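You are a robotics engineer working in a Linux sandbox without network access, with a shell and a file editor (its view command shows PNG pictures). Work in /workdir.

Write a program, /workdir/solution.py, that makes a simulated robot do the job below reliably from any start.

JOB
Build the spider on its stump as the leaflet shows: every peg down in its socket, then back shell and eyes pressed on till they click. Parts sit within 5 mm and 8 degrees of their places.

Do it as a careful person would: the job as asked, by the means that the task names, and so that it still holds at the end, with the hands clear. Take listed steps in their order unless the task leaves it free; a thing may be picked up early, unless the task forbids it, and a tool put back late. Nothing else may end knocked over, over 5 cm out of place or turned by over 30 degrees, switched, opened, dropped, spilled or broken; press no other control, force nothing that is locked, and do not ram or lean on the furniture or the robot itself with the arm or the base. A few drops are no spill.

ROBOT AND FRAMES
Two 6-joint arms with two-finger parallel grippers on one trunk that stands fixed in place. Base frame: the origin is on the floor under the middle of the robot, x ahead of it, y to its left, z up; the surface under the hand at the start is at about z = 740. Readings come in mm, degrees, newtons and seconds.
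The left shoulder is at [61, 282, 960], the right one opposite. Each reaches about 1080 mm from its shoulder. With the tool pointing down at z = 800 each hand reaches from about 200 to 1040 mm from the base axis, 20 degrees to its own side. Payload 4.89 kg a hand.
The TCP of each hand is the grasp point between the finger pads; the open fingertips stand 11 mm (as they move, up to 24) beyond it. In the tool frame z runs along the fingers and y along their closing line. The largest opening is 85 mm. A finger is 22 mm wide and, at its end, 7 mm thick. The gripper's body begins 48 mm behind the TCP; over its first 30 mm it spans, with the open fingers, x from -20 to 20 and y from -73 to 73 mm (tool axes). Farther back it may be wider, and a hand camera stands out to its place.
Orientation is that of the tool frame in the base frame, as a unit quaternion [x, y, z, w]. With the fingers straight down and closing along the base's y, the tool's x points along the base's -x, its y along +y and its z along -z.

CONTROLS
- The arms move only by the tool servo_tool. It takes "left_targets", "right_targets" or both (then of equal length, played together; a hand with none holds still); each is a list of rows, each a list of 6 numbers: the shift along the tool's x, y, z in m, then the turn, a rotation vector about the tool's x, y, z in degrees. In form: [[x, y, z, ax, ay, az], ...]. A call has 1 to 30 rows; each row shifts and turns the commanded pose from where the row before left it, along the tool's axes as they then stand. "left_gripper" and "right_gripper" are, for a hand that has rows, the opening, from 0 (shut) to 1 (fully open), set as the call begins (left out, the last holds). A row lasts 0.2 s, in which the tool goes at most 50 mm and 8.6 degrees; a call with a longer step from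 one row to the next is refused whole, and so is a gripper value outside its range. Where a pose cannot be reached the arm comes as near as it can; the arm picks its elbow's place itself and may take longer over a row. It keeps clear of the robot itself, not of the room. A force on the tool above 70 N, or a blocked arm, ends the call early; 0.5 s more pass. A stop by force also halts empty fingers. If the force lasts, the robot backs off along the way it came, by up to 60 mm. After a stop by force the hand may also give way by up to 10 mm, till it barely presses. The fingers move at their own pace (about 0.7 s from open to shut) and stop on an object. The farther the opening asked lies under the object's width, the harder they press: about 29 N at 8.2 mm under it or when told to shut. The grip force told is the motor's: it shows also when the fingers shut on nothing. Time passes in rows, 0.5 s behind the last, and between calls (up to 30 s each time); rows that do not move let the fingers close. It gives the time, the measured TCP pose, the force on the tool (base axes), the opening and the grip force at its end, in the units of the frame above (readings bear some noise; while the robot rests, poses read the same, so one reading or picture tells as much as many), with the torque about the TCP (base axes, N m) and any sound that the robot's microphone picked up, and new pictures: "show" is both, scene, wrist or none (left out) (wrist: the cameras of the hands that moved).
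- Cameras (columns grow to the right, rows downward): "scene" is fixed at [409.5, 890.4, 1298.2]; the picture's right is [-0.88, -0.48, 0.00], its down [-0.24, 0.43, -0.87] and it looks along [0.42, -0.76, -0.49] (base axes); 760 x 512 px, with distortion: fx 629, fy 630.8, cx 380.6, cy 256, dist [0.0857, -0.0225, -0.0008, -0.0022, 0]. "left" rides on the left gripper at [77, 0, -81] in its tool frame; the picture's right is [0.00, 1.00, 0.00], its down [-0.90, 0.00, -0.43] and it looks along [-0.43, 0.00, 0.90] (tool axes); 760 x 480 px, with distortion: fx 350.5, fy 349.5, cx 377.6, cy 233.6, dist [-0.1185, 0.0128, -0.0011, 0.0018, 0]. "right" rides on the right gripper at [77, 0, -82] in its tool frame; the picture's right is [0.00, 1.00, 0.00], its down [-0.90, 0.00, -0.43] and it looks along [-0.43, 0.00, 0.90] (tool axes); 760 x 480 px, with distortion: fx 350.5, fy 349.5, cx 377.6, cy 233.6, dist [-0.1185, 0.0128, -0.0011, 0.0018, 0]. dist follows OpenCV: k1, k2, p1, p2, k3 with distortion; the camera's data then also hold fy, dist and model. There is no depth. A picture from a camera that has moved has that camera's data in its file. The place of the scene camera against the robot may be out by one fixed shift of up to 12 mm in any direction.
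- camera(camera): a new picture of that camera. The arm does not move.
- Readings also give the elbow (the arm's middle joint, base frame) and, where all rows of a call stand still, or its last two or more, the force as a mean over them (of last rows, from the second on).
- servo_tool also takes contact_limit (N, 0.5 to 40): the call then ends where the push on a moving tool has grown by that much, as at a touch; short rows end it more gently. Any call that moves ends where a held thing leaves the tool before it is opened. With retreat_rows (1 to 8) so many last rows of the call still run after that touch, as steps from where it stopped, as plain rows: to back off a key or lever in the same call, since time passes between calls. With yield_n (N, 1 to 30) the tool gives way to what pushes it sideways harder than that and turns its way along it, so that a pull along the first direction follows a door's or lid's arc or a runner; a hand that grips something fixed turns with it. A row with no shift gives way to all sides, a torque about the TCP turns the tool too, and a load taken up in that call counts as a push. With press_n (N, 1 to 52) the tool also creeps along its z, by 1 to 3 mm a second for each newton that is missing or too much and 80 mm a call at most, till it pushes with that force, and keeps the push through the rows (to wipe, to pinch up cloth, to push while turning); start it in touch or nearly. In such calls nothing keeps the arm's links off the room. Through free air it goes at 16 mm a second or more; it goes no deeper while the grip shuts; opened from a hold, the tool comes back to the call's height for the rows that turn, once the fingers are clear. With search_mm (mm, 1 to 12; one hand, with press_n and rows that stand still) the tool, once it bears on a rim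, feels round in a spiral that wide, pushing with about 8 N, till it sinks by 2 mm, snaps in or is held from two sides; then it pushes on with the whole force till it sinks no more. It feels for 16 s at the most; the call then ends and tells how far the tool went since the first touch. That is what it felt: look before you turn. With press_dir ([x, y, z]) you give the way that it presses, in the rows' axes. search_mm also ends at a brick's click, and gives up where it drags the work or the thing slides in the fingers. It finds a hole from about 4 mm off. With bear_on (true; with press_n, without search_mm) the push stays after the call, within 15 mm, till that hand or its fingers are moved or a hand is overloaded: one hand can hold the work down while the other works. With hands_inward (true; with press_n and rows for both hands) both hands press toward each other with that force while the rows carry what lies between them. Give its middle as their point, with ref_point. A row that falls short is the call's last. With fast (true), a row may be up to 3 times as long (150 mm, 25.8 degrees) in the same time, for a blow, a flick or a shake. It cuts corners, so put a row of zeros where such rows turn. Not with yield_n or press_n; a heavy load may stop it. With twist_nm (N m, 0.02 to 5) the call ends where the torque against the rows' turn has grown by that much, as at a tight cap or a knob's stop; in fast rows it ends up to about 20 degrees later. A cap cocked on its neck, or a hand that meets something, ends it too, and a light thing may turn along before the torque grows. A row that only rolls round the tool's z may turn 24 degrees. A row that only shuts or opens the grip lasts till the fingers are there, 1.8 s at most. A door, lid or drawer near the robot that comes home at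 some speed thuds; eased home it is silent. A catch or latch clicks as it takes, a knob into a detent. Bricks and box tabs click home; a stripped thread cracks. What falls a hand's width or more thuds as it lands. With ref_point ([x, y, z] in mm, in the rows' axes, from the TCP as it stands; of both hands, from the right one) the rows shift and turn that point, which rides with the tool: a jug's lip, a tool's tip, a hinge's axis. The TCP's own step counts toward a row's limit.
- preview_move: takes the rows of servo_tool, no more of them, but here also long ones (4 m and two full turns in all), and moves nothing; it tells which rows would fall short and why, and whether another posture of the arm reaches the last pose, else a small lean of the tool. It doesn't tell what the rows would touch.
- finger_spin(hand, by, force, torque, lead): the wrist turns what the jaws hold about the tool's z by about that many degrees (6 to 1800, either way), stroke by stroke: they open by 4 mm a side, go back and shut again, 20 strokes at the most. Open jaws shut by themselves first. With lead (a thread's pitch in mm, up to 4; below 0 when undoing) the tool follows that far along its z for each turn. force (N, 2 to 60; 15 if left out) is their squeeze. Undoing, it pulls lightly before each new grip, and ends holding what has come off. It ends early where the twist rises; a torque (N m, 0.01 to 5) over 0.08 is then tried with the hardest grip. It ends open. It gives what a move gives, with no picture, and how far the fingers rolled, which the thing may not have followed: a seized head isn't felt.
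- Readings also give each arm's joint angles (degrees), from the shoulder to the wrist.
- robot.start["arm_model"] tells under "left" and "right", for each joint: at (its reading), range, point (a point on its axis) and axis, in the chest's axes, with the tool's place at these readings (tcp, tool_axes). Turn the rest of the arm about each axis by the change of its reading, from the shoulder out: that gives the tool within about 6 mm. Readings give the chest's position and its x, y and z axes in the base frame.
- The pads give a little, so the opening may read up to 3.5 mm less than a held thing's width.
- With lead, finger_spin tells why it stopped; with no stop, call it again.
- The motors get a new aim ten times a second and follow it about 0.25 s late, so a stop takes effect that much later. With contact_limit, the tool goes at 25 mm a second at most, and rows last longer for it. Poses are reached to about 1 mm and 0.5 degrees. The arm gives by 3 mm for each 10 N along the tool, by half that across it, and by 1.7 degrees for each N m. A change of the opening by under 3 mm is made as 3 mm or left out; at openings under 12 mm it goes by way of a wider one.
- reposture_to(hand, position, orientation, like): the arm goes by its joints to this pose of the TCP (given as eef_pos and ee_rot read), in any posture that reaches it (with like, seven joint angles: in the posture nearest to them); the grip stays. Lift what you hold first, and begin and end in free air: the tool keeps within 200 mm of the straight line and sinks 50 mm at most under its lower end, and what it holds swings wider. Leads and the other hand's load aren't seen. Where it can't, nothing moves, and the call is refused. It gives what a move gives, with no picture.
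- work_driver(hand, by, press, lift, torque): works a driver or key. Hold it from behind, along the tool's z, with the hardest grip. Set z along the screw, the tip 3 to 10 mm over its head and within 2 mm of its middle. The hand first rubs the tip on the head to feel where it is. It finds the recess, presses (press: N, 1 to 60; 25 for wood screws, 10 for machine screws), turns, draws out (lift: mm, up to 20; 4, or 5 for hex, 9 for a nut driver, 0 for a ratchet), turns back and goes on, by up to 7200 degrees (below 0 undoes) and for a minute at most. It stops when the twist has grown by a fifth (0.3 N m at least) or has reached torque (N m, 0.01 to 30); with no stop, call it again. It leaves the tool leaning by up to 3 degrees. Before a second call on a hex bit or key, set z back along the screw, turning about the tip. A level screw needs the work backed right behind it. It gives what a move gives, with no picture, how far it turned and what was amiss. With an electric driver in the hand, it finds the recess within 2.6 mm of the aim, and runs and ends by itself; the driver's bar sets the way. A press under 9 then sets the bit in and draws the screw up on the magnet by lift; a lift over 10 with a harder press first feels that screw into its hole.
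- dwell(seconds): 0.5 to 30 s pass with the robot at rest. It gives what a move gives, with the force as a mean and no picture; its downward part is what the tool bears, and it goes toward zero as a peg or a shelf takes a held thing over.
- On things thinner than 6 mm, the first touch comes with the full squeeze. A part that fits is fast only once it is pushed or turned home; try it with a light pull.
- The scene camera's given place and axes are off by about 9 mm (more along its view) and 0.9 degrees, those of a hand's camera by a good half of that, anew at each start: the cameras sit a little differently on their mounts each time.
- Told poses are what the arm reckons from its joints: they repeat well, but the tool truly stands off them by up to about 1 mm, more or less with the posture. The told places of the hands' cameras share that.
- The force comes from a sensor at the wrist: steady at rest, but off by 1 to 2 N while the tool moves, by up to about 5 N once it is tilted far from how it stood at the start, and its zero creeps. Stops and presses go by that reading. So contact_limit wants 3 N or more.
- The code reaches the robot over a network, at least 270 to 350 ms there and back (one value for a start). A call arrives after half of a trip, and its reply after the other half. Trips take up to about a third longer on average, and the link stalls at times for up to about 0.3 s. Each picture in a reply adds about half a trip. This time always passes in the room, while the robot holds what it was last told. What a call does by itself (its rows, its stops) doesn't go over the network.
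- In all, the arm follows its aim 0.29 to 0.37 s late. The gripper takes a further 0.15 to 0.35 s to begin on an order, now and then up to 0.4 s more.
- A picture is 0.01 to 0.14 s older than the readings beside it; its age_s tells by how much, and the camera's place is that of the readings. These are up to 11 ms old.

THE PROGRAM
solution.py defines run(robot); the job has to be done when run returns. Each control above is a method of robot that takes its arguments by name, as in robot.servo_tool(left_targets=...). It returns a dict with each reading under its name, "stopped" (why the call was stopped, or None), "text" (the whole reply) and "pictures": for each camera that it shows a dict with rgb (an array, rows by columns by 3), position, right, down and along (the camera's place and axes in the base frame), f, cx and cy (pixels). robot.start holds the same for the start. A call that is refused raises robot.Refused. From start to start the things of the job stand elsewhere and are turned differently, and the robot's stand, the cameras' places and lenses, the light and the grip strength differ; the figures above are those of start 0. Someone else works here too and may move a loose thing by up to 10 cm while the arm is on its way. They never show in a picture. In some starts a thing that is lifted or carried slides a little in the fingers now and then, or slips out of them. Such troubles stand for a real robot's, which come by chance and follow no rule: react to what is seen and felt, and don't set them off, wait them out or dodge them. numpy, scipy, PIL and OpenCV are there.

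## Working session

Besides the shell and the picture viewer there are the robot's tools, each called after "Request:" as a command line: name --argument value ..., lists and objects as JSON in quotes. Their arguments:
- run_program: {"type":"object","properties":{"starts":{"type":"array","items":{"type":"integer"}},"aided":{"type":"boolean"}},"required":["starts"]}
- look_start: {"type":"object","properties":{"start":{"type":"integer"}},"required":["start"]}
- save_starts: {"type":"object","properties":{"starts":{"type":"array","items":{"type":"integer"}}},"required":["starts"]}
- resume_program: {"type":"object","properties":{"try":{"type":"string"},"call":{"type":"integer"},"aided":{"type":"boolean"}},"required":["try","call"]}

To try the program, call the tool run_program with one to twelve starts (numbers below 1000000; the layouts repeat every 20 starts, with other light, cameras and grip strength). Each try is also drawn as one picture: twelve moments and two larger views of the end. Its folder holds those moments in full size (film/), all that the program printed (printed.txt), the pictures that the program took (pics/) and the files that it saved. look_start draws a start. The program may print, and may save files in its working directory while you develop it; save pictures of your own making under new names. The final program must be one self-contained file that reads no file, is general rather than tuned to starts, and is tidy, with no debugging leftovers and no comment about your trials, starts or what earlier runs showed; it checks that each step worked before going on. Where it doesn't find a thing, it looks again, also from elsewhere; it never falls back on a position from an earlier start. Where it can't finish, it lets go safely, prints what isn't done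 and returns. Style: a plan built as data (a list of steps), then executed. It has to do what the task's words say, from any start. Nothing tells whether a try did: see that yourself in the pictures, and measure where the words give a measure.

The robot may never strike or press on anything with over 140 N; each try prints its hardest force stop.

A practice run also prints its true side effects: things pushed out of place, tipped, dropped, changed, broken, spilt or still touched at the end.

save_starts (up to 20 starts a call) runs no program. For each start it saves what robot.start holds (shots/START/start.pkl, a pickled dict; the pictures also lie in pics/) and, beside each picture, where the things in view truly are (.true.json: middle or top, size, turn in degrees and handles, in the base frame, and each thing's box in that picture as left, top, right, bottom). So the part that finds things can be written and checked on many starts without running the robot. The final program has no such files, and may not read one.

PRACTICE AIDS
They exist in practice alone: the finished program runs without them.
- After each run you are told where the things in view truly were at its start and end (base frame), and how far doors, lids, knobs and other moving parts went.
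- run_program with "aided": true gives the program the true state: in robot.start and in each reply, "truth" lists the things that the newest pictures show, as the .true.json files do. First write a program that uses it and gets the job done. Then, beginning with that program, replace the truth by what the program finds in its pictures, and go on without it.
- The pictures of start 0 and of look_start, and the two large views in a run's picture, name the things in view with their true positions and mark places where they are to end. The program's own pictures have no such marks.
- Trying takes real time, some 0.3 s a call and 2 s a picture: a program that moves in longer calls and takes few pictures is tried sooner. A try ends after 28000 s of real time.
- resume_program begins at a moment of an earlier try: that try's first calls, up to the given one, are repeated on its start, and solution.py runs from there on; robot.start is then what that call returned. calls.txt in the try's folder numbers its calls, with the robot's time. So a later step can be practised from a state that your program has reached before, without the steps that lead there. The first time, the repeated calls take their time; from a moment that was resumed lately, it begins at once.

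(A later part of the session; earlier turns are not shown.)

```bash
cd /workdir && cat src/c_vision.py src/d_hand.py
```

```text
# ---------------------------------------------------------------- pictures

BENCH_RGB = np.array([200.0, 175.0, 132.0])
PLAIN = [("warmth", 0.2, 0.13), ("tan", 0.3, 0.22)]
COLOURS = {  # each a product of ramps: (feature, where it gives 0, where it gives 1)
    "orange": [("warmth", 0.12, 0.21), ("tan", 0.14, 0.22), ("light", 0.2, 0.35)],
    "spot": [("warmth", 0.07, 0.12), ("tan", 0.1, 0.15), ("light", 0.3, 0.45)],
    "red": [("warmth", 0.25, 0.4), ("tan", 0.24, 0.12)],
    "yellow": [("warmth", 0.22, 0.15), ("tan", 0.26, 0.4)],
    "brown": [("warmth", 0.1, 0.15), ("light", 0.75, 0.6)],
    "dark": PLAIN + [("light", 0.58, 0.4)],
    "grey": PLAIN + [("tan", 0.12, 0.08), ("light", 0.3, 0.45), ("light", 1.15, 1.0)],
    "steel": [("tan", 0.05, 0.0), ("warmth", 0.12, 0.07)],
    "cream": PLAIN + [("tan", -0.01, 0.02), ("tan", 0.125, 0.095), ("light", 0.7, 0.9)],
    "bench": [("warmth", 0.16, 0.12), ("tan", 0.075, 0.105), ("tan", 0.28, 0.22), ("light", 0.35, 0.5)],
}
STEPS = {  # the colour mix that falls when one leaves a piece of that tone; for other tones any change counts
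    "dark": (-0.4, -0.4, -0.2), "light": (0.35, 0.35, 0.3),
    "orange": (0.8, -0.4, -0.4), "red": (0.8, -0.9, 0.0), "yellow": (0.4, 0.4, -1.0),
}


class View:
    """One picture of a hand's camera, balanced on the bench's colour."""

    def __init__(self, picture, hand, opening):
        self.hand, self.lens = hand, picture
        self.told = np.eye(4)
        u, _, vt = np.linalg.svd(np.stack([picture[k] for k in ("right", "down", "along")], 1))
        self.told[:3, :3], self.told[:3, 3] = u @ vt, picture["position"]
        self.gripper = gripper(round(opening, 1))
        self.rgb = cv2.GaussianBlur(picture["rgb"].astype(np.float32), (0, 0), 0.7)
        self.rgb *= (BENCH_RGB / self.bench_colour()).astype(np.float32)
        self.open = np.ones(self.rgb.shape[:2], bool)
        self.mask([self.fingers], 1)

    @property
    def pose(self):
        return self.told @ self.hand.mount

    @property
    def tool(self):
        return self.told @ inv(CAMERA_ON_TOOL)

    @property
    def fingers(self):
        return self.gripper.pieces[:FINGER_PIECES], self.tool

    def bench_colour(self):
        rgb = self.rgb[::4, ::4].reshape(-1, 3)
        r, g, b = rgb.T + 1
        tan = (g > 90) & (r / g > 1.0) & (r / g < 1.3) & (b / g > 0.6) & (b / g < 0.86)
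        return np.median(rgb[tan], axis=0) if tan.sum() > 500 else BENCH_RGB

    def pixels(self, points, pose=None):
        """Where points in the base frame show in the picture."""
        q = apply(inv(self.pose if pose is None else pose), points)
        depth = np.maximum(q[..., 2], 1e-3)
        x, y = np.clip(q[..., 0] / depth, -2, 2), np.clip(q[..., 1] / depth, -2, 2)
        k1, k2, p1, p2, k3 = self.lens["dist"]
        r2 = x * x + y * y
        gain = 1 + r2 * (k1 + r2 * (k2 + r2 * k3))
        u = x * gain + 2 * p1 * x * y + p2 * (r2 + 2 * x * x)
        v = y * gain + 2 * p2 * x * y + p1 * (r2 + 2 * y * y)
        return np.stack([self.lens["f"] * u + self.lens["cx"], self.lens["fy"] * v + self.lens["cy"]], -1)

    def covers(self, pixels, border=0):
        size = np.array(self.rgb.shape[1::-1])
        return ((pixels >= border) & (pixels <= size - 1 - border)).all(-1)

    def shows(self, colour, points):
        """How well the picture matches a colour at the points, and which of them the fingers leave in view."""
        pixels = self.pixels(points)
        u = np.rint(pixels[..., 0]).astype(int).clip(0, self.rgb.shape[1] - 1)
        v = np.rint(pixels[..., 1]).astype(int).clip(0, self.rgb.shape[0] - 1)
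        r, g, b = np.moveaxis(self.rgb[v, u], -1, 0)
        features = {"warmth": (r - g) / (r + g + 12), "tan": (g - b) / (g + b + 12),
                    "light": (r + g + b) / BENCH_RGB.sum()}
        match = np.prod([ramp(features[name], *ends) for name, *ends in COLOURS[colour.split()[-1]]], axis=0)
        return 1 - match if colour.startswith("not ") else match, self.covers(pixels) & self.open[v, u]

    def mask(self, bodies, grow):
        """Leave the pixels that the (pieces, pose) bodies cover out of all searches for colours."""
        mask = np.zeros(self.rgb.shape[:2], np.uint8)
        for pieces, pose in bodies:
            for piece in pieces:
                points = apply(pose, piece.points)
                if apply(inv(self.pose), points)[:, 2].min() > 2:
                    cv2.fillConvexPoly(mask, cv2.convexHull(np.rint(self.pixels(points)).astype(np.int32)), 1)
        self.open &= cv2.dilate(mask, np.ones((grow, grow), np.uint8)) == 0

    def hidden(self, points, bodies, margin=0.8):
        """Which points lie behind the fingers or behind one of the (pieces, pose) bodies."""
        hidden = np.zeros(len(points), bool)
        for pieces, pose in [self.fingers, *bodies]:
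            local, eye = apply(inv(pose), points), apply(inv(pose), self.pose[:3, 3])
            for piece in pieces:
                hidden |= piece.hides(local, eye, margin)
        return hidden


def colour_match(views, colour, points):
    """How well the pictures show a colour at each row of points; near cameras count most."""
    total = count = nearest = 0
    for view in views:
        match, seen = view.shows(colour, points)
        weight = (200 / norm(points[:, 0] - view.pose[:3, 3])) ** 4
        total, count = total + weight * (match * seen).sum(1), count + weight * seen.sum(1)
        nearest = np.maximum(nearest, weight * seen.any(1))
    return total / np.maximum(count, 0.5 * points.shape[1] * nearest + 1e-9)


def colour_score(views, marks, poses):
    """For each pose, how well the pictures show the model's (colour, points) marks."""
    score = np.ones(len(poses))
    for colour, points in marks:
        placed = np.einsum("nij,kj->nki", poses[:, :3, :3], points) + poses[:, None, :3, 3]
        score *= 0.05 + 0.95 * colour_match(views, colour, placed)
    return score ** (1 / len(marks))


def search(views, marks, places, turns, count=1, apart=20.0):
    """The best (score, pose) matches of the marks, kept apart. The first mark is tried over each place."""
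    colour, key = marks[0][0], marks[0][1][0]
    best, poses = np.zeros(len(places)), np.tile(np.eye(4), (len(places), 1, 1))

    @functools.lru_cache(maxsize=None)
    def likely(height):
        return np.flatnonzero(colour_match(views, colour, places[:, None] + (0, 0, height)) > 0.25)

    for turn in turns:
        x, y, z = apply(turn, key)
        rows = likely(round(z))
        trial = np.tile(turn, (len(rows), 1, 1))
        trial[:, :3, 3] += places[rows] - (x, y, 0)
        score = colour_score(views, marks, trial)
        better = score > best[rows]
        best[rows[better]], poses[rows[better]] = score[better], trial[better]
    found = []
    while len(found) < count and best.max(initial=0) > 0.2:
        k = best.argmax()
        top = (best >= 0.97 * best[k]) & (norm(places - places[k]) < apart / 2)
        found.append((best[k], shifted(poses[k], *(places[top].mean(0) - places[k]))))
        best = np.where(norm(places - places[k]) < apart, 0, best)
    return found


def search_near(views, model, pose, span, swing, count=1, apart=4.0):
    """Matches within span mm of a pose and swing degrees of its heading."""
    upright = shifted(pose, *-pose[:3, 3])
    turns = [frame(yaw=a) @ upright for a in np.linspace(-swing, swing, 2 * int(swing / 4) + 1)]
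    places = lattice((*apply(pose, model.marks[0][1][0])[:2], pose[2, 3]), (span, span), 1.5)
    return search(views, model.marks, places, turns, count, apart)


def polish(views, kind, pose, sigma):
    """The pose near a given one where the part's inner marks match best."""
    rng, pivot = np.random.default_rng(0), frame(kind.hold)
    for scale in (1, 0.5, 0.25):
        steps = np.vstack([np.zeros(6), rng.normal(size=(600, 6)) * sigma * scale])
        poses = pose @ pivot @ twist(steps) @ inv(pivot)
        pose = poses[colour_score(views, kind.inner, poses).argmax()]
    return pose


def leaders(scores, features, count, apart):
    """The indices of the best scores whose features lie apart."""
    chosen = []
    while len(chosen) < count and scores.max(initial=0) > 0.2:
        chosen.append(scores.argmax())
        scores = np.where(norm(features - features[chosen[-1]]) < apart, 0, scores)
    return chosen


def blobs(views, colour, places, radius):
    """The places where two pictures or more show a patch of that colour and size, the clearest first."""
    places = places[sum(np.multiply(*view.shows(colour, places)) for view in views) > 1.2]
    scores = colour_match(views, colour, places[:, None] + star((0, 0, 0), 0.55 * radius))
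    scores *= colour_match(views, "not " + colour, places[:, None] + ring((0, 0, 0), 2.2 * radius, 10))
    return places[leaders(scores, places, 16, 8)]


def search_freely(views, kind, places, count):
    """Likely poses of a part that may lie in any way, one of its inner marks at one of the places."""
    spins = np.array([frame(yaw=a) for a in range(0, 1 if kind.round else 360, 12)])
    turns = np.vstack([upright_along(axis) @ spins for axis in ball((0, 0, 0), 1, 300)])
    lowest = (turns[:, 2, :3] @ kind.cloud[::7].T).min(1)
    patches = {colour: blobs(views, colour, places, kind.width / 2) for colour in dict(kind.inner)}

    def best(poses, scores, count):
        features = np.c_[poses[:, :3, 3] / 20, poses[:, :3, 2], poses[:, :3, 0] * (not kind.round)]
        return [(scores[k], poses[k]) for k in leaders(scores, features, count, 0.6)]

    found = [(0.0, np.eye(4))]
    for colour, points in kind.inner:
        for place in patches[colour]:
            poses = frame(place) @ turns @ frame(-points.mean(0))
            height = poses[:, 2, 3] + lowest - BENCH_Z
            resting = poses.copy()
            resting[:, 2, 3] -= height
            poses = np.vstack([poses[height > 3], resting[(height > -8) & (height < kind.width)]])
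            found += best(poses, colour_score(views, kind.inner, poses), count)
    scores, poses = map(np.array, zip(*found))
    return [pose for _, pose in best(poses, scores, count)]


# ---------------------------------------------------------------- fitting outlines

Edges = namedtuple("Edges", "points pixels normals weights expected")
Fit = namedtuple("Fit", "pose support")


def outline(view, pieces, pose, bodies):
    """Points on the pieces' visible outlines (model frame), their outward pixel normals and tones."""
    seen_from = inv(view.pose) @ pose
    points, normals, tones, owners = [], [], [], []
    for k, piece in enumerate(pieces):
        q = apply(seen_from, piece.points)
        if piece.tone is None or q[:, 2].min() < 20:
            continue
        flat = view.lens["f"] * q[:, :2] / q[:, 2:]
        order = cv2.convexHull(flat.astype(np.float32), returnPoints=False).ravel()
        order = np.r_[order, order[0]]
        lengths = norm(np.diff(flat[order], axis=0))
        run = np.r_[0, np.cumsum(lengths)]
        at = np.arange(1.0, run[-1], 2.5)
        side = np.searchsorted(run, at) - 1
        keep = (lengths[side] < 10) | (np.minimum(at - run[side], run[side + 1] - at) > 2)
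        at, side = at[keep], side[keep]
        start, way = piece.points[order[side]], piece.points[order[side + 1]] - piece.points[order[side]]
        here = start + way * ((at - run[side]) / lengths[side])[:, None]
        along = view.pixels(apply(pose, here + 0.01 * way)) - view.pixels(apply(pose, here))
        points.append(here)
        normals.append(np.c_[along[:, 1], -along[:, 0]] / (norm(along)[:, None] + 1e-12))
        tones += [piece.tone] * len(here)
        owners += [k] * len(here)
    if not points:
        return np.zeros((0, 3)), np.zeros((0, 2)), np.array([], str)
    points, normals, tones, owners = np.vstack(points), np.vstack(normals), np.array(tones), np.array(owners)
    placed = apply(pose, points)
    seen = view.covers(view.pixels(placed), 10) & ~view.hidden(placed, bodies)
    eye = inv(seen_from)[:3, 3]
    behind = points + 15 * (points - eye) / norm(points - eye)[:, None]
    for k, piece in enumerate(pieces):  # an outline shows neither behind a piece nor against one of its own tone
        lost = piece.hides(points, eye, 0.3) | piece.hides(behind, eye, -0.3) & (tones == piece.tone)
        seen &= ~lost | (owners == k)
    return points[seen], normals[seen], tones[seen]


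def find_edges(view, pieces, pose, bodies, reach):
    """For each outline point, the colour step of its kind within reach pixels along its normal."""
    points, normals, tones = outline(view, pieces, pose, bodies)
    pixels = view.pixels(apply(pose, points))
    offsets = np.arange(-reach - 1, reach + 1.1, 0.5)
    lines = pixels[:, None] + offsets[None, :, None] * normals[:, None]
    profile = np.stack([map_coordinates(channel, [lines[..., 1], lines[..., 0]], order=1, mode="nearest")
                        for channel in np.moveaxis(view.rgb, -1, 0)], -1)
    change, offsets = profile[:, :-2] - profile[:, 2:], offsets[1:-1]
    fall = 0.6 * norm(change)
    for tone in set(tones) & set(STEPS):
        fall[tones == tone] = change[tones == tone] @ STEPS[tone]
    before, mid, after = fall[:, :-2], fall[:, 1:-1], fall[:, 2:]
    peaks = np.where((mid >= before) & (mid > after) & (mid > 2.5), mid, 0)
    rows, k = np.arange(len(points)), (np.sqrt(peaks) / (1 + (offsets[1:-1] / reach) ** 2)).argmax(1)
    before, mid, after, found = before[rows, k], mid[rows, k], after[rows, k], peaks[rows, k] > 0
    offset = offsets[k + 1] + 0.25 * (before - after) / np.minimum(before - 2 * mid + after, -1e-6)
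    return Edges(points[found], (pixels + offset[:, None] * normals)[found], normals[found],
                 np.minimum(mid[found] / 12, 1), len(points))


def fit_pose(views, model, pose, sigma, bodies=(), reaches=(5, 3, 2, 1.5), pivot=None):
    """The model's pose refined on its outlines, and the share of them that the pictures bear out.

    sigma is the room for each shift and turn: in the model's axes at a pivot, else in the base's axes."""
    sigma, x = np.maximum(sigma, 1e-3), np.zeros(6)
    before = frame(pose[:3, 3]) if pivot is None else pose @ frame(pivot)
    after = inv(before) @ pose

    def misses(y):
        placed = before @ twist(y) @ after
        return np.concatenate([((view.pixels(apply(placed, e.points)) - e.pixels) * e.normals).sum(1)
                               for view, e in zip(views, edges)])

    for reach in reaches:
        edges = [find_edges(view, model.pieces, before @ twist(x) @ after, bodies, reach) for view in views]
        weights, miss = np.concatenate([e.weights for e in edges]), misses(x)
        slope = np.stack([(misses(x + 0.01 * d) - miss) / 0.01 for d in np.eye(6)], 1)
        change = np.zeros(6)
        for scale in np.geomspace(reach, 0.25 * reach, 6):
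            trust = weights / (1 + ((miss + slope @ change) / scale) ** 2) ** 2
            normal = slope.T @ (slope * trust[:, None]) + np.diag(sigma ** -2.0)
            change = -np.linalg.solve(normal, slope.T @ (trust * miss) + x / sigma ** 2)
        x = x + change
    support = (abs(misses(x)) < 0.8).sum() / max(sum(e.expected for e in edges), 20)
    return Fit(before @ twist(x) @ after, support)


def best_fit(fits):
    return max(fits, key=lambda fit: fit.support, default=Fit(None, 0.0))


# ---------------------------------------------------------------- moving an arm

STILL = [0.0] * 6
HOVER = 45.0  # how far back from a grip the hand looks at it
TRAVEL_Z = 925.0  # TCP height at which a held leg's foot clears the spider's knees


class Failure(Exception):
    """A step that did not work."""


def tool_pose(pos, yaw=0.0, lean=0.0):
    """The fingers down, leaning by lean toward the heading yaw; the camera trails behind."""
    return frame(pos, yaw, -lean) @ DOWN


def raised(T):
    """The tool pose T drawn back to the height of travel."""
    return backed(T, max(TRAVEL_Z - T[2, 3], 0) / max(-T[2, 2], 0.5))


def aimed(point, distance, yaw=0.0, lean=0.0):
    """The tool pose whose camera has the point at that distance, just clear of the fingers."""
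    tool = tool_pose((0, 0, 0), yaw, lean)
    return shifted(tool, *(point - apply(tool @ CAMERA_ON_TOOL, np.array([0, -0.2, 0.98]) * distance)))


class Hand:
    """An arm with its gripper and camera. pose is the pose that it was last sent to."""

    def __init__(self, robot, name):
        self.robot, self.name, self.side = robot, name, 1 if name == "left" else -1
        self.base = np.add(robot.start["chest position"], robot.start["arm_model"][name]["point"][0])
        self.home = tool_pose((560, 430 * self.side, 980))
        self.mount = np.eye(4)  # the camera's true place against its told one
        self.stump = None  # the stump's pose as this arm reckons it
        self.part = self.grasp = self.width = None  # what it holds, the tool's pose in that part's frame, the gap
        self.clicks = 0
        self.reading = robot.start
        self.pose = self.picture().tool

    @property
    def opening(self):
        return self.reading[self.name + "_width"]

    @property
    def force(self):
        return np.array(self.reading[self.name + "_contact_force"])

    def measured(self):
        T = np.eye(4)
        T[:3, :3] = Rotation.from_quat(self.reading[self.name + "_ee_rot"]).as_matrix()
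        T[:3, 3] = self.reading[self.name + "_eef_pos"] + self.bias
        return T

    def picture(self):
        view = View(self.reading["pictures"][self.name], self, self.opening)
        self.bias = view.tool[:3, 3] - self.reading[self.name + "_eef_pos"]
        return view

    def look(self):
        self.servo([STILL], show="wrist")
        return self.picture()

    def arm(self, T):
        """The middles of the three wrist joints, the arm's swing and the wrist's roll."""
        wrist = T[:3, 3] - 242 * T[:3, 2]
        x, y, _ = wrist - self.base
        swing = np.arctan2(y, x) + self.side * np.arcsin(134 / max(np.hypot(x, y), 135))
        inward = self.side * np.array([np.sin(swing), -np.cos(swing), 0])
        ahead = self.side * np.cross(inward, T[:3, 2])
        ahead /= norm(ahead) + 1e-9
        roll = np.arctan2(np.cross(ahead, T[:3, 0]) @ T[:3, 2], -ahead @ T[:3, 0])
        return wrist - np.cumsum([0 * ahead, 100 * ahead, 134 * inward], axis=0), np.degrees(swing), np.degrees(roll)

    def reaches(self, *poses, spare=0.0):
        return all(300 < norm(joints[-1] - self.base) < 811 - spare and abs(roll) < 172 - spare / 2
                   for joints, _, roll in map(self.arm, poses))

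    def angles(self, T):
        """The tool's yaw, counted the way round that the wrist allows, and its tip about its own x and y."""
        x, y, z, w = Rotation.from_matrix((T @ DOWN)[:3, :3]).as_quat()
        _, swing, roll = self.arm(T)
        yaw = swing + roll + wrap(2 * np.degrees(np.arctan2(z, w)) - swing - roll)
        return np.r_[yaw, untwist(frame(yaw=-yaw) @ T @ DOWN)[3:5]]

    def path(self, poses, step):
        """Poses a row apart along the straight lines through the given ones."""
        path = []
        for pair in zip(poses, poses[1:]):
            start, end = (np.r_[T[:3, 3], self.angles(T)] for T in pair)
            change = end - start
            count = int(max(norm(change[:3]) / step, (abs(change[3]) + norm(change[4:])) / 8)) + 1
            path += [frame(x[:3], x[3]) @ twist((0, 0, 0, *x[4:], 0)) @ DOWN
                     for x in np.linspace(start, end, count + 1)[1:]]
        return path

    def rows(self, targets, step):
        path = self.path([self.pose, *targets], step)
        return [untwist(inv(at) @ to) * (1e-3, 1e-3, 1e-3, 1, 1, 1) for at, to in zip([self.pose] + path, path)]

    def servo(self, rows, opening=None, **options):
        """Play the rows; tells why the call was stopped, if it was."""
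        if opening is not None:
            options[self.name + "_gripper"] = float(np.clip(opening / 85, 0, 1))
        options[self.name + "_targets"] = [[float(v) for v in row] for row in rows]
        try:
            self.reading = self.robot.servo_tool(**options)
        except self.robot.Refused as refusal:
            raise Failure(f"a move of the {self.name} arm was refused: {refusal}") from refusal
        self.clicks += any(line.startswith("heard") and ("snap" in line or "click" in line)
                           for line in self.reading["text"].splitlines())
        for row in rows:
            self.pose = self.pose @ twist(np.multiply(row, (1e3, 1e3, 1e3, 1, 1, 1)))
        off = untwist(inv(self.pose) @ self.measured())
        if self.reading["stopped"] or "press_n" in options or norm(off[:3]) > 4 or norm(off[3:]) > 2:
            self.pose = self.measured()
        if self.part and self.opening < self.width - 4:
            part = self.give_up()
            part.lost = True
            raise Failure(f"the {part.kind.name} has slipped out of the fingers")
        return self.reading["stopped"]

    def move(self, *targets, step=40.0, opening=None):
        """Go through the poses in straight lines, in free air, and learn from where the tool lands."""
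        for way in (targets, targets[-1:]):
            rows = self.rows(way, step) + [STILL] * 2
            for first in range(0, len(rows), 30):
                if self.servo(rows[first:first + 30], opening):
                    raise Failure(f"the {self.name} arm was stopped: {self.reading['stopped']}")
            if norm(self.pose[:3, 3] - targets[-1][:3, 3]) < 2:
                break
        else:
            raise Failure(f"the {self.name} arm fell short of its goal")
        self.pose = self.pose @ twist(0.4 * untwist(inv(self.pose) @ self.measured()))

    def feel(self, target, force, step):
        """Go toward the pose and stop at a touch; tells whether there was one."""
        rows = self.rows([target], step)
        return any(self.servo(rows[first:first + 30], contact_limit=force) for first in range(0, len(rows), 30))

    def push(self, force, **options):
        """Press straight down with a force, then ease off."""
        rest, down = self.force[2], -self.pose[2, :3]
        self.servo([STILL] * 3, press_n=force, press_dir=list(down), **options)
        for _ in range(3):
            if self.force[2] - rest > 2:
                self.servo([np.r_[-down * (self.force[2] - rest) / 2000, 0, 0, 0]] + [STILL] * 3)
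        self.pose = self.measured()

    def travel(self, target, opening=None):
        """Go to the pose over the top of everything on the bench."""
        way = [raised(self.pose), raised(target)]
        if not self.reaches(*self.path(way, 40)):
            way[1:1] = [shifted(T, -100, 60 * self.side) for T in way]
        self.move(*way, target, opening=opening)

    def grip(self, opening):
        self.servo([STILL], opening)
        return self.opening

    def hold(self, part, grasp):
        self.part, self.grasp, self.width = part, grasp, self.opening

    def give_up(self):
        """The part counts as no longer held, and as being where the fingers had it."""
        part, self.part = self.part, None
        part.pose = self.pose @ inv(self.grasp)
        return part

    def release(self, room=7):
        """Open the fingers and draw them back."""
        self.give_up()
        self.grip(self.width + room)
        self.move(backed(self.pose, HOVER), step=12)

    def park(self):
        if norm(self.pose[:3, 3] - self.home[:3, 3]) > 10:
            self.travel(self.home)
```

```bash
cd /workdir && cat src/e_calib.py src/f_bench.py src/g_choose.py
```

```text
# ---------------------------------------------------------------- the cameras' mounts

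CALIBRATION_VIEWS = [  # distance, yaw, lean
    (170, 0, 15), (150, 0, 35), (150, 90, 0), (150, -90, 0), (160, 90, 30), (160, -90, 30), (150, 140, 0),
    (170, 45, 30), (170, -45, 30), (150, -140, 0), (200, 0, 25), (160, 60, 15), (160, -60, 15),
]


def locate_stump(view, guess, span):
    """The stump as this one picture has it, given a guess that is good to the span."""
    matches = search_near([view], STUMP, guess, span, span / 2, 3)
    return best_fit(fit_pose([view], STUMP, pose, (3, 3, 6, 0.5, 0.5, 3), reaches=(5, 4, 3, 2, 1.5))
                    for _, pose in matches)


def solve_mount(hand, views, poses):
    """Set the camera's true mount and the stump's pose from the poses that single views gave."""
    seen = [inv(view.pose) @ pose for view, pose in zip(views, poses)]
    stump = frame((*np.mean([p[:2, 3] for p in poses], 0), SEAT_Z), heading(poses[0]))

    def unpack(x):
        return twist(x[:6]), stump @ frame(x[6:9], x[9])

    def misses(x):
        mount, pose = unpack(x)
        out = [untwist(inv(pose) @ view.told @ mount @ s) / (0.25, 0.25, 0.3, 0.3, 0.3, 0.15)
               for view, s in zip(views, seen)]
        return np.concatenate(out + [x / (8, 8, 8, 1, 1, 1, 50, 50, 1.0, 5)])

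    hand.mount, hand.stump = unpack(least_squares(misses, np.zeros(10), loss="soft_l1").x)


def calibrate(hand, guess):
    """Look at the stump from several sides to learn where the camera sits; gives the views, or none."""
    stations = [(yaw, aimed(apply(guess, (-10, 0, 0)), distance, yaw, lean))
                for distance, yaw, lean in CALIBRATION_VIEWS]
    stations = [station for station in stations if hand.reaches(station[1], raised(station[1]), spare=6)]
    views, poses = [], []
    for tried, (_, tool) in enumerate(stations[:1] + sorted(stations[1:7], key=lambda s: s[0]) + stations[7:]):
        if len(views) >= 7 or tried >= len(views) + 3:
            break
        hand.travel(tool, 85)
        view = hand.look()
        fit = locate_stump(view, poses[0] if poses else guess, 20 if poses else 30)
        if fit.support > 0.6:
            views.append(view)
            poses.append(fit.pose)
    if len(views) < 4:
        return []
    for _ in range(2):
        solve_mount(hand, views, poses)
        poses = [fit_pose([view], STUMP, hand.stump, (3, 3, 6, 0.5, 0.5, 3)).pose for view in views]
    solve_mount(hand, views, poses)
    return views


# ---------------------------------------------------------------- what is on the bench

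KIT = {ABDOMEN: 1, LONG_LEG: 4, SHORT_LEG: 4, FEELER: 2, SHELL: 1, EYE: 2}
WORK_AREA = (850, 0, 0), (350, 700)  # its middle and half its size
OVERVIEWS = [  # x, y out to the hand's side, yaw to that side, lean; the later rounds are for what is still missing
    [(640, 300, 0, 0), (780, 450, 0, 0), (780, 150, 0, 0)],
    [(860, 300, 0, 10), (760, 20, -30, 10), (700, 520, 30, 0), (560, 150, 0, 0)],
    [(800, 380, -90, 0), (780, 220, 90, 0), (740, 80, -60, 0), (560, 450, 0, 0)],
]


class Part:
    """A thing where it was last seen, the seat that it has been fitted to, and the grips that have missed it."""

    def __init__(self, kind, pose):
        self.kind, self.pose, self.seat, self.lost, self.missed = kind, pose, None, False, []

    @property
    def body(self):
        return self.kind.pieces, self.pose

    @property
    def core(self):
        return apply(self.pose, self.kind.hold)

    @property
    def fallen(self):
        return tilt(self.pose) > 10 or abs(self.pose[2, 3] - (BENCH_Z if self.kind.round else SEAT_Z)) > 4


class Bench:
    """The hands, and what they have seen."""

    def __init__(self, robot):
        self.hands = [Hand(robot, "left"), Hand(robot, "right")]
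        self.stump, self.parts, self.fixtures = None, [], []
        self.bare = self.clutter = np.zeros((0, 3))

    def of_kind(self, kind):
        return [part for part in self.parts if part.kind is kind]

    def things(self, without=None):
        return [thing for thing in self.fixtures + self.parts if thing is not without]

    def bodies(self, near, without=None):
        """The things that may hide something at that pose, as (pieces, pose)."""
        return [thing.body for thing in self.things(without) if norm(thing.pose[:3, 3] - near[:3, 3]) < 150]

    def cloud(self, without=None):
        return np.vstack([apply(thing.pose, thing.kind.cloud) for thing in self.things(without)])

    def vacant(self, part, pose):
        """Whether no other part is known to be where the part would be at that pose."""
        return all(norm(other.core - apply(pose, part.kind.hold)) > 10 for other in self.parts if other is not part)

    def other(self, hand):
        return self.hands[hand is self.hands[0]]

    def use(self, hand):
        """Get the other arm out of this one's way."""
        self.other(hand).park()

    def overviews(self, stations):
        views = []
        for hand in self.hands:
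            self.use(hand)
            for x, y, yaw, lean in stations:
                tool = tool_pose((x, y * hand.side, 1010), yaw * hand.side, lean)
                if hand.reaches(tool):
                    hand.travel(tool, 85)
                    views.append(hand.look())
        return views

    def map_floor(self, views):
        """Note where the bare top shows, and stand columns on large unknown things."""
        centre, half = WORK_AREA
        cells = lattice(centre, half, 10) + (0, 0, BENCH_Z)
        samples = [view.shows("bench", cells) for view in views]
        bare = np.any([seen & (match > 0.5) for match, seen in samples], axis=0)
        unknown = np.any([seen for _, seen in samples], axis=0) & ~bare
        unknown &= cKDTree(self.cloud()[:, :2]).query(cells[:, :2])[0] > 20
        large = uniform_filter(unknown.reshape(-1, half[0] // 5 + 1).astype(float), 11) > 0.62
        unknown &= binary_dilation(large, iterations=4).ravel()
        unknown |= large.ravel()
        self.bare = cells[bare]
        self.clutter = np.vstack([cells[unknown] + (0, 0, z) for z in range(0, 270, 20)])


def slack(kind):
    """How far a standing part may be off a rough pose, for each shift and turn."""
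    return np.array((4, 4, 0.3, 0.3, 0.3, 0) if kind.round else (4, 4, 0.5, 1, 1, 4))


def standing(kind):
    """The poses at the origin that a part has as it stands on the bench or in its rack."""
    if kind.round:
        return [frame((0, 0, BENCH_Z))]
    return [frame((0, 0, SEAT_Z), yaw, 0 if kind is ABDOMEN else 1) for yaw in range(0, 360, 5)]


def find_parts(bench, views, kind):
    """Add the parts of a kind that are still missing, as far as the pictures show them."""
    places = lattice(*WORK_AREA, 3)
    if len(bench.clutter):
        places = places[cKDTree(bench.clutter).query(places + (0, 0, BENCH_Z), distance_upper_bound=12)[0] > 12]
    missing = KIT[kind] - len(bench.of_kind(kind))
    marks, found = kind.marks + (kind.stand.marks if kind.stand else []), []
    for score, pose in search(views, marks, places, standing(kind), KIT[kind] + 3, 14.0):
        fit = fit_pose(views, kind, pose, slack(kind), bench.bodies(pose), (3, 2, 1.5))
        found.append((score ** 2 * fit.support, fit.pose))
    for merit, pose in sorted(found, key=lambda f: -f[0]):
        apart = all(norm(part.core - apply(pose, kind.hold)) > 14 for part in bench.parts)
        if missing and apart and merit > 0.27:
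            bench.parts.append(Part(kind, pose))
            if kind.stand:
                bench.fixtures.append(Part(kind.stand, frame((*pose[:2, 3], SEAT_Z), heading(pose))))
            missing -= 1


def find_stump(bench, views):
    """Find the stump and learn the cameras' mounts on it."""
    turns = [frame((0, 0, SEAT_Z), yaw) for yaw in range(0, 360, 8)]
    for _, guess in search(views, STUMP.marks, lattice((780, 0, 0), (180, 400), 4), turns, 3, 60.0):
        for hand in sorted(bench.hands, key=lambda hand: -hand.side * guess[1, 3]):
            bench.use(hand)
            if not calibrate(hand, guess):
                break
            guess = hand.stump
        else:
            middle = np.mean([hand.stump[:3, 3] for hand in bench.hands], axis=0)
            bench.stump = Part(STUMP, frame(middle, heading(guess)))
            bench.fixtures.append(bench.stump)
            return


def survey(bench):
    """Find the stump and every part, looking from further places while something is missing."""
    views = [hand.picture() for hand in bench.hands]
    for stations in OVERVIEWS:
        views = views[-6:] + bench.overviews(stations)
        if bench.stump is None:
            find_stump(bench, views)
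        if bench.stump is None:
            continue
        bench.map_floor(views)
        for kind in KIT:
            find_parts(bench, views, kind)
        if len(bench.parts) == sum(KIT.values()):
            return
    raise Failure("the stump or some of the parts were not found")


# ---------------------------------------------------------------- choosing a hand and a grip

MEETING = np.array([590.0, 0, 950])  # where the hands show and pass parts to each other
STEEPEST = 56.0  # how far the tool may lean near the bench
TIPS = {SHELL: (0, 22), EYE: (0, 22, 90, 110)}  # let go at 22 degrees, a part rights itself; an eye can also lie
Grip = namedtuple("Grip", "grasp width opening effort")  # grasp: the tool's pose in the part's frame
Choice = namedtuple("Choice", "cost part hand grip spin goal then", defaults=(None, None, 0, None, None))


def cheapest(choices):
    return min(choices, key=lambda choice: choice.cost)


def fitting_grips(kind):
    """The grips in which a part can be put on its seat, the easiest first."""
    leans = (0, 8, -8, 16, -16) if kind.round else (-8, 0, -16, 8, -24, 16, 24, 32)
    for lean in leans:
        slant = np.sin(np.radians(lean))
        tool = tool_pose(kind.hold + (7 * slant * kind.round, 0, 0), 0, lean)
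        grasp = backed(tool, fingertip(kind.width) - kind.reach + 9 * abs(slant))
        yield Grip(grasp, kind.width, kind.width + 14, abs(lean - leans[0]) / 10)


@functools.lru_cache(maxsize=None)
def handle_grips(kind):
    """All grips on a part's handles. A round part is spun instead of its grips, and may lie off the pads' middle."""
    grips, asides = [], (0, 4, -4, 7.5, -7.5) if kind.round else (0,)
    for handle in kind.handles:
        opening = handle.width + 8
        for reach, lean, sign, aside, spin in itertools.product(
                handle.reaches, handle.leans, (1, -1), asides, handle.spins):
            tool = handle.pose @ tool_pose((0, 0, 0), spin, sign * lean)
            grasp = tool @ frame((aside, 0, reach - fingertip(handle.width)))
            if gaps(gripper(opening).pieces, grasp, kind.cloud[::3]).min() > 1:
                effort = 0.3 * (handle.reaches[0] - reach) + aside ** 2 / 30 + abs(lean - handle.leans[0]) / 200
                grips.append(Grip(grasp, handle.width, opening, effort))
    return grips


def leaning(tool):
    return 180 - tilt(tool)


def crowding(bench, hand, tool, opening, cloud):
    """The cost of coming to a tool pose and leaving it: it grows as room shrinks and is endless without any."""
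    if leaning(tool) > STEEPEST:
        return np.inf
    pieces = gripper(opening).pieces
    heights = [apply(tool, piece.points)[:, 2].min() - BENCH_Z for piece in pieces]
    floor = min(6 * min(heights), min(heights[FINGER_PIECES:]))
    way = [tool, backed(tool, HOVER / 2), backed(tool, HOVER), shifted(tool, z=20)]
    if floor < 1 or not hand.reaches(*way, shifted(tool, z=HOVER), raised(tool), spare=3):
        return np.inf
    near, gap = cloud[norm(cloud - tool[:3, 3]) < 170], floor
    for T in way:
        gap = min(gap, gaps(pieces, T, near).min(initial=50))
        if gap < 1:
            return np.inf
    gap = min(gap, min(norm(cloud - joint).min() for joint in hand.arm(tool)[0]) - 55)
    doubt = gaps(pieces, tool, bench.clutter[norm(bench.clutter - tool[:3, 3]) < 200]).min(initial=50)
    strain = sum(not hand.reaches(*way, spare=spare) for spare in (10, 25)) + abs(hand.angles(tool)[0]) / 250
    return np.inf if gap < 1 else 8 / gap + 4 * ramp(doubt, 25, -25) + 0.5 * strain + (leaning(tool) / 35) ** 2


def best_spin(bench, hand, spins, pose, grasp, opening, cloud):
    """The least crowding of a grip on a part at a pose, and the spin of the part that gives it."""
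    return min((crowding(bench, hand, pose @ frame(yaw=spin) @ grasp, opening, cloud), spin) for spin in spins)


def putting(bench, hand, part, grip, goal, cloud, tip=0.0):
    """The choice for bringing a part that is held in that grip to a goal, a round one maybe tipped on its edge."""
    tipped = frame(pitch=tip * np.sign(grip.grasp[0, 2]))
    if tip:
        tipped = shifted(tipped, z=-apply(tipped, part.kind.cloud)[:, 2].min())
    spins = part.kind.spins[::6 if goal[2, 3] < SEAT_Z - 10 else 1]
    cost, spin = best_spin(bench, hand, spins, goal, tipped @ grip.grasp, grip.width + 7, cloud)
    return Choice(grip.effort + cost + tip / 10, part, hand, grip, 0, goal @ frame(yaw=spin) @ tipped)


def direct_choice(bench, parts, goals):
    """The choice for the first goal to be served, such that the other parts suit the other goals."""
    kind, table = parts[0].kind, [[Choice(np.inf, part) for _ in goals] for part in parts]
    clouds = [bench.cloud(part) for part in parts]
    cloud = clouds[0] if len(parts) == 1 else bench.cloud()
    for grip, hand in itertools.product(fitting_grips(kind), bench.hands):
        if all(choice.cost <= grip.effort + 0.5 for row in table for choice in row):
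            continue
        takes = [best_spin(bench, hand, kind.spins, part.pose, grip.grasp, grip.opening, others)
                 for part, others in zip(parts, clouds)]
        if min(takes)[0] == np.inf:
            continue
        for j, goal in enumerate(goals):
            put = putting(bench, hand, parts[0], grip, goal, cloud)
            for row, part, (cost, spin) in zip(table, parts, takes):
                row[j] = cheapest([row[j], put._replace(cost=cost + put.cost, part=part, spin=spin)])
    rows, columns = linear_sum_assignment([[min(choice.cost, 1000) for choice in row] for row in table])
    return table[rows[columns.argmin()]][columns.min()]


def free_spot(bench, part):
    """A bare place for a loose part, in reach of both hands and clear of the spider to be."""
    places, size = bench.bare, max(25, np.ptp(part.kind.cloud[:, 0]) / 2)
    taken = np.vstack([bench.cloud(part), bench.clutter])[:, :2]
    free = cKDTree(taken).query(places[:, :2])[0] > size + 45
    free &= norm(places - bench.stump.pose[:3, 3]) > size + 190
    free &= cKDTree(places).query_ball_point(places, size + 20, return_length=True) > 0.029 * (size + 20) ** 2
    if not free.any():
        raise Failure("there is no free place on the bench")
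    return frame(places[free][norm(places[free] - MEETING).argmin()])


def passing(giver, grip, then):
    """The choice for passing a part on to the hand and grip of another choice; both tools come from above."""
    given, taken = grip.grasp, then.grip.grasp
    angle = np.degrees(np.arccos(np.clip(given[:3, 2] @ taken[:3, 2], -1, 1)))
    if not 70 < angle < 150:
        return Choice(np.inf, then.part)
    up, left = -unit(given[:3, 2] + taken[:3, 2]), giver.side * unit(taken[:3, 2] - given[:3, 2])
    pose = frame(MEETING)
    pose[:3, :3] = np.cross(left, up), left, up
    pose = pose @ frame(-(given[:3, 3] + taken[:3, 3]) / 2)
    if not all(hand.reaches(pose @ grasp, backed(pose @ grasp, 2 * HOVER), spare=20)
               for hand, grasp in ((giver, given), (then.hand, taken))):
        return Choice(np.inf, then.part)
    cloud = apply(given, gripper(grip.opening).cloud)
    gap = min(gaps(gripper(then.grip.opening).pieces, backed(taken, back), cloud).min() for back in (0, 20))
    cost = np.inf if gap < 4 else grip.effort + then.cost + 6 + 20 / gap + abs(angle - 90) / 50
    return Choice(cost, then.part, giver, grip, 0, pose, then)


def rescue_choice(bench, part, goals=()):
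    """The choice for taking a part by a handle and passing it on toward a goal.

    A round part is stood up on a free spot instead. Failing all else, the part is just laid in the open."""
    kind, cloud, best = part.kind, bench.cloud(part), Choice(np.inf, part)
    goals = [free_spot(bench, part)] if kind.round else goals
    thens = {hand: sorted((putting(bench, bench.other(hand), part, grip, goal, cloud)
                           for grip in fitting_grips(kind) for goal in goals), key=lambda choice: choice.cost)
             for hand in bench.hands}

    def onward(hand, grip):
        ways = [putting(bench, hand, part, grip, goals[0], cloud, tip) for tip in TIPS.get(kind, ())]
        ways += [passing(hand, grip, then) for then in thens[hand][:8] if kind is not EYE]
        return cheapest(ways + [Choice(grip.effort + 20, part, hand, grip)])

    for grip, hand in itertools.product(sorted(handle_grips(kind), key=lambda grip: grip.effort), bench.hands):
        lean = min(leaning(part.pose @ frame(yaw=spin) @ grip.grasp) for spin in kind.spins)
        if lean > STEEPEST or grip.effort + (lean / 35) ** 2 + 1 > best.cost:
            continue
        cost, spin = best_spin(bench, hand, kind.spins, part.pose, grip.grasp, grip.opening, cloud)
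        cost += 5 * sum(norm(missed.grasp[:3, 3] - grip.grasp[:3, 3]) < 15 for missed in part.missed)
        if grip.effort + cost < best.cost:
            way = onward(hand, grip)
            best = cheapest([best, way._replace(cost=way.cost + cost, spin=spin)])
    return best


def next_choice(bench, kind, seats):
    """The choice for the next part of a kind; fallen parts go first."""
    parts = [part for part in bench.of_kind(kind) if part.seat is None]
    goals = [bench.stump.pose @ seat for seat in seats]
    choice = direct_choice(bench, [part for part in parts if part.fallen] or parts, goals)
    return choice if choice.hand else rescue_choice(bench, choice.part, goals)
```

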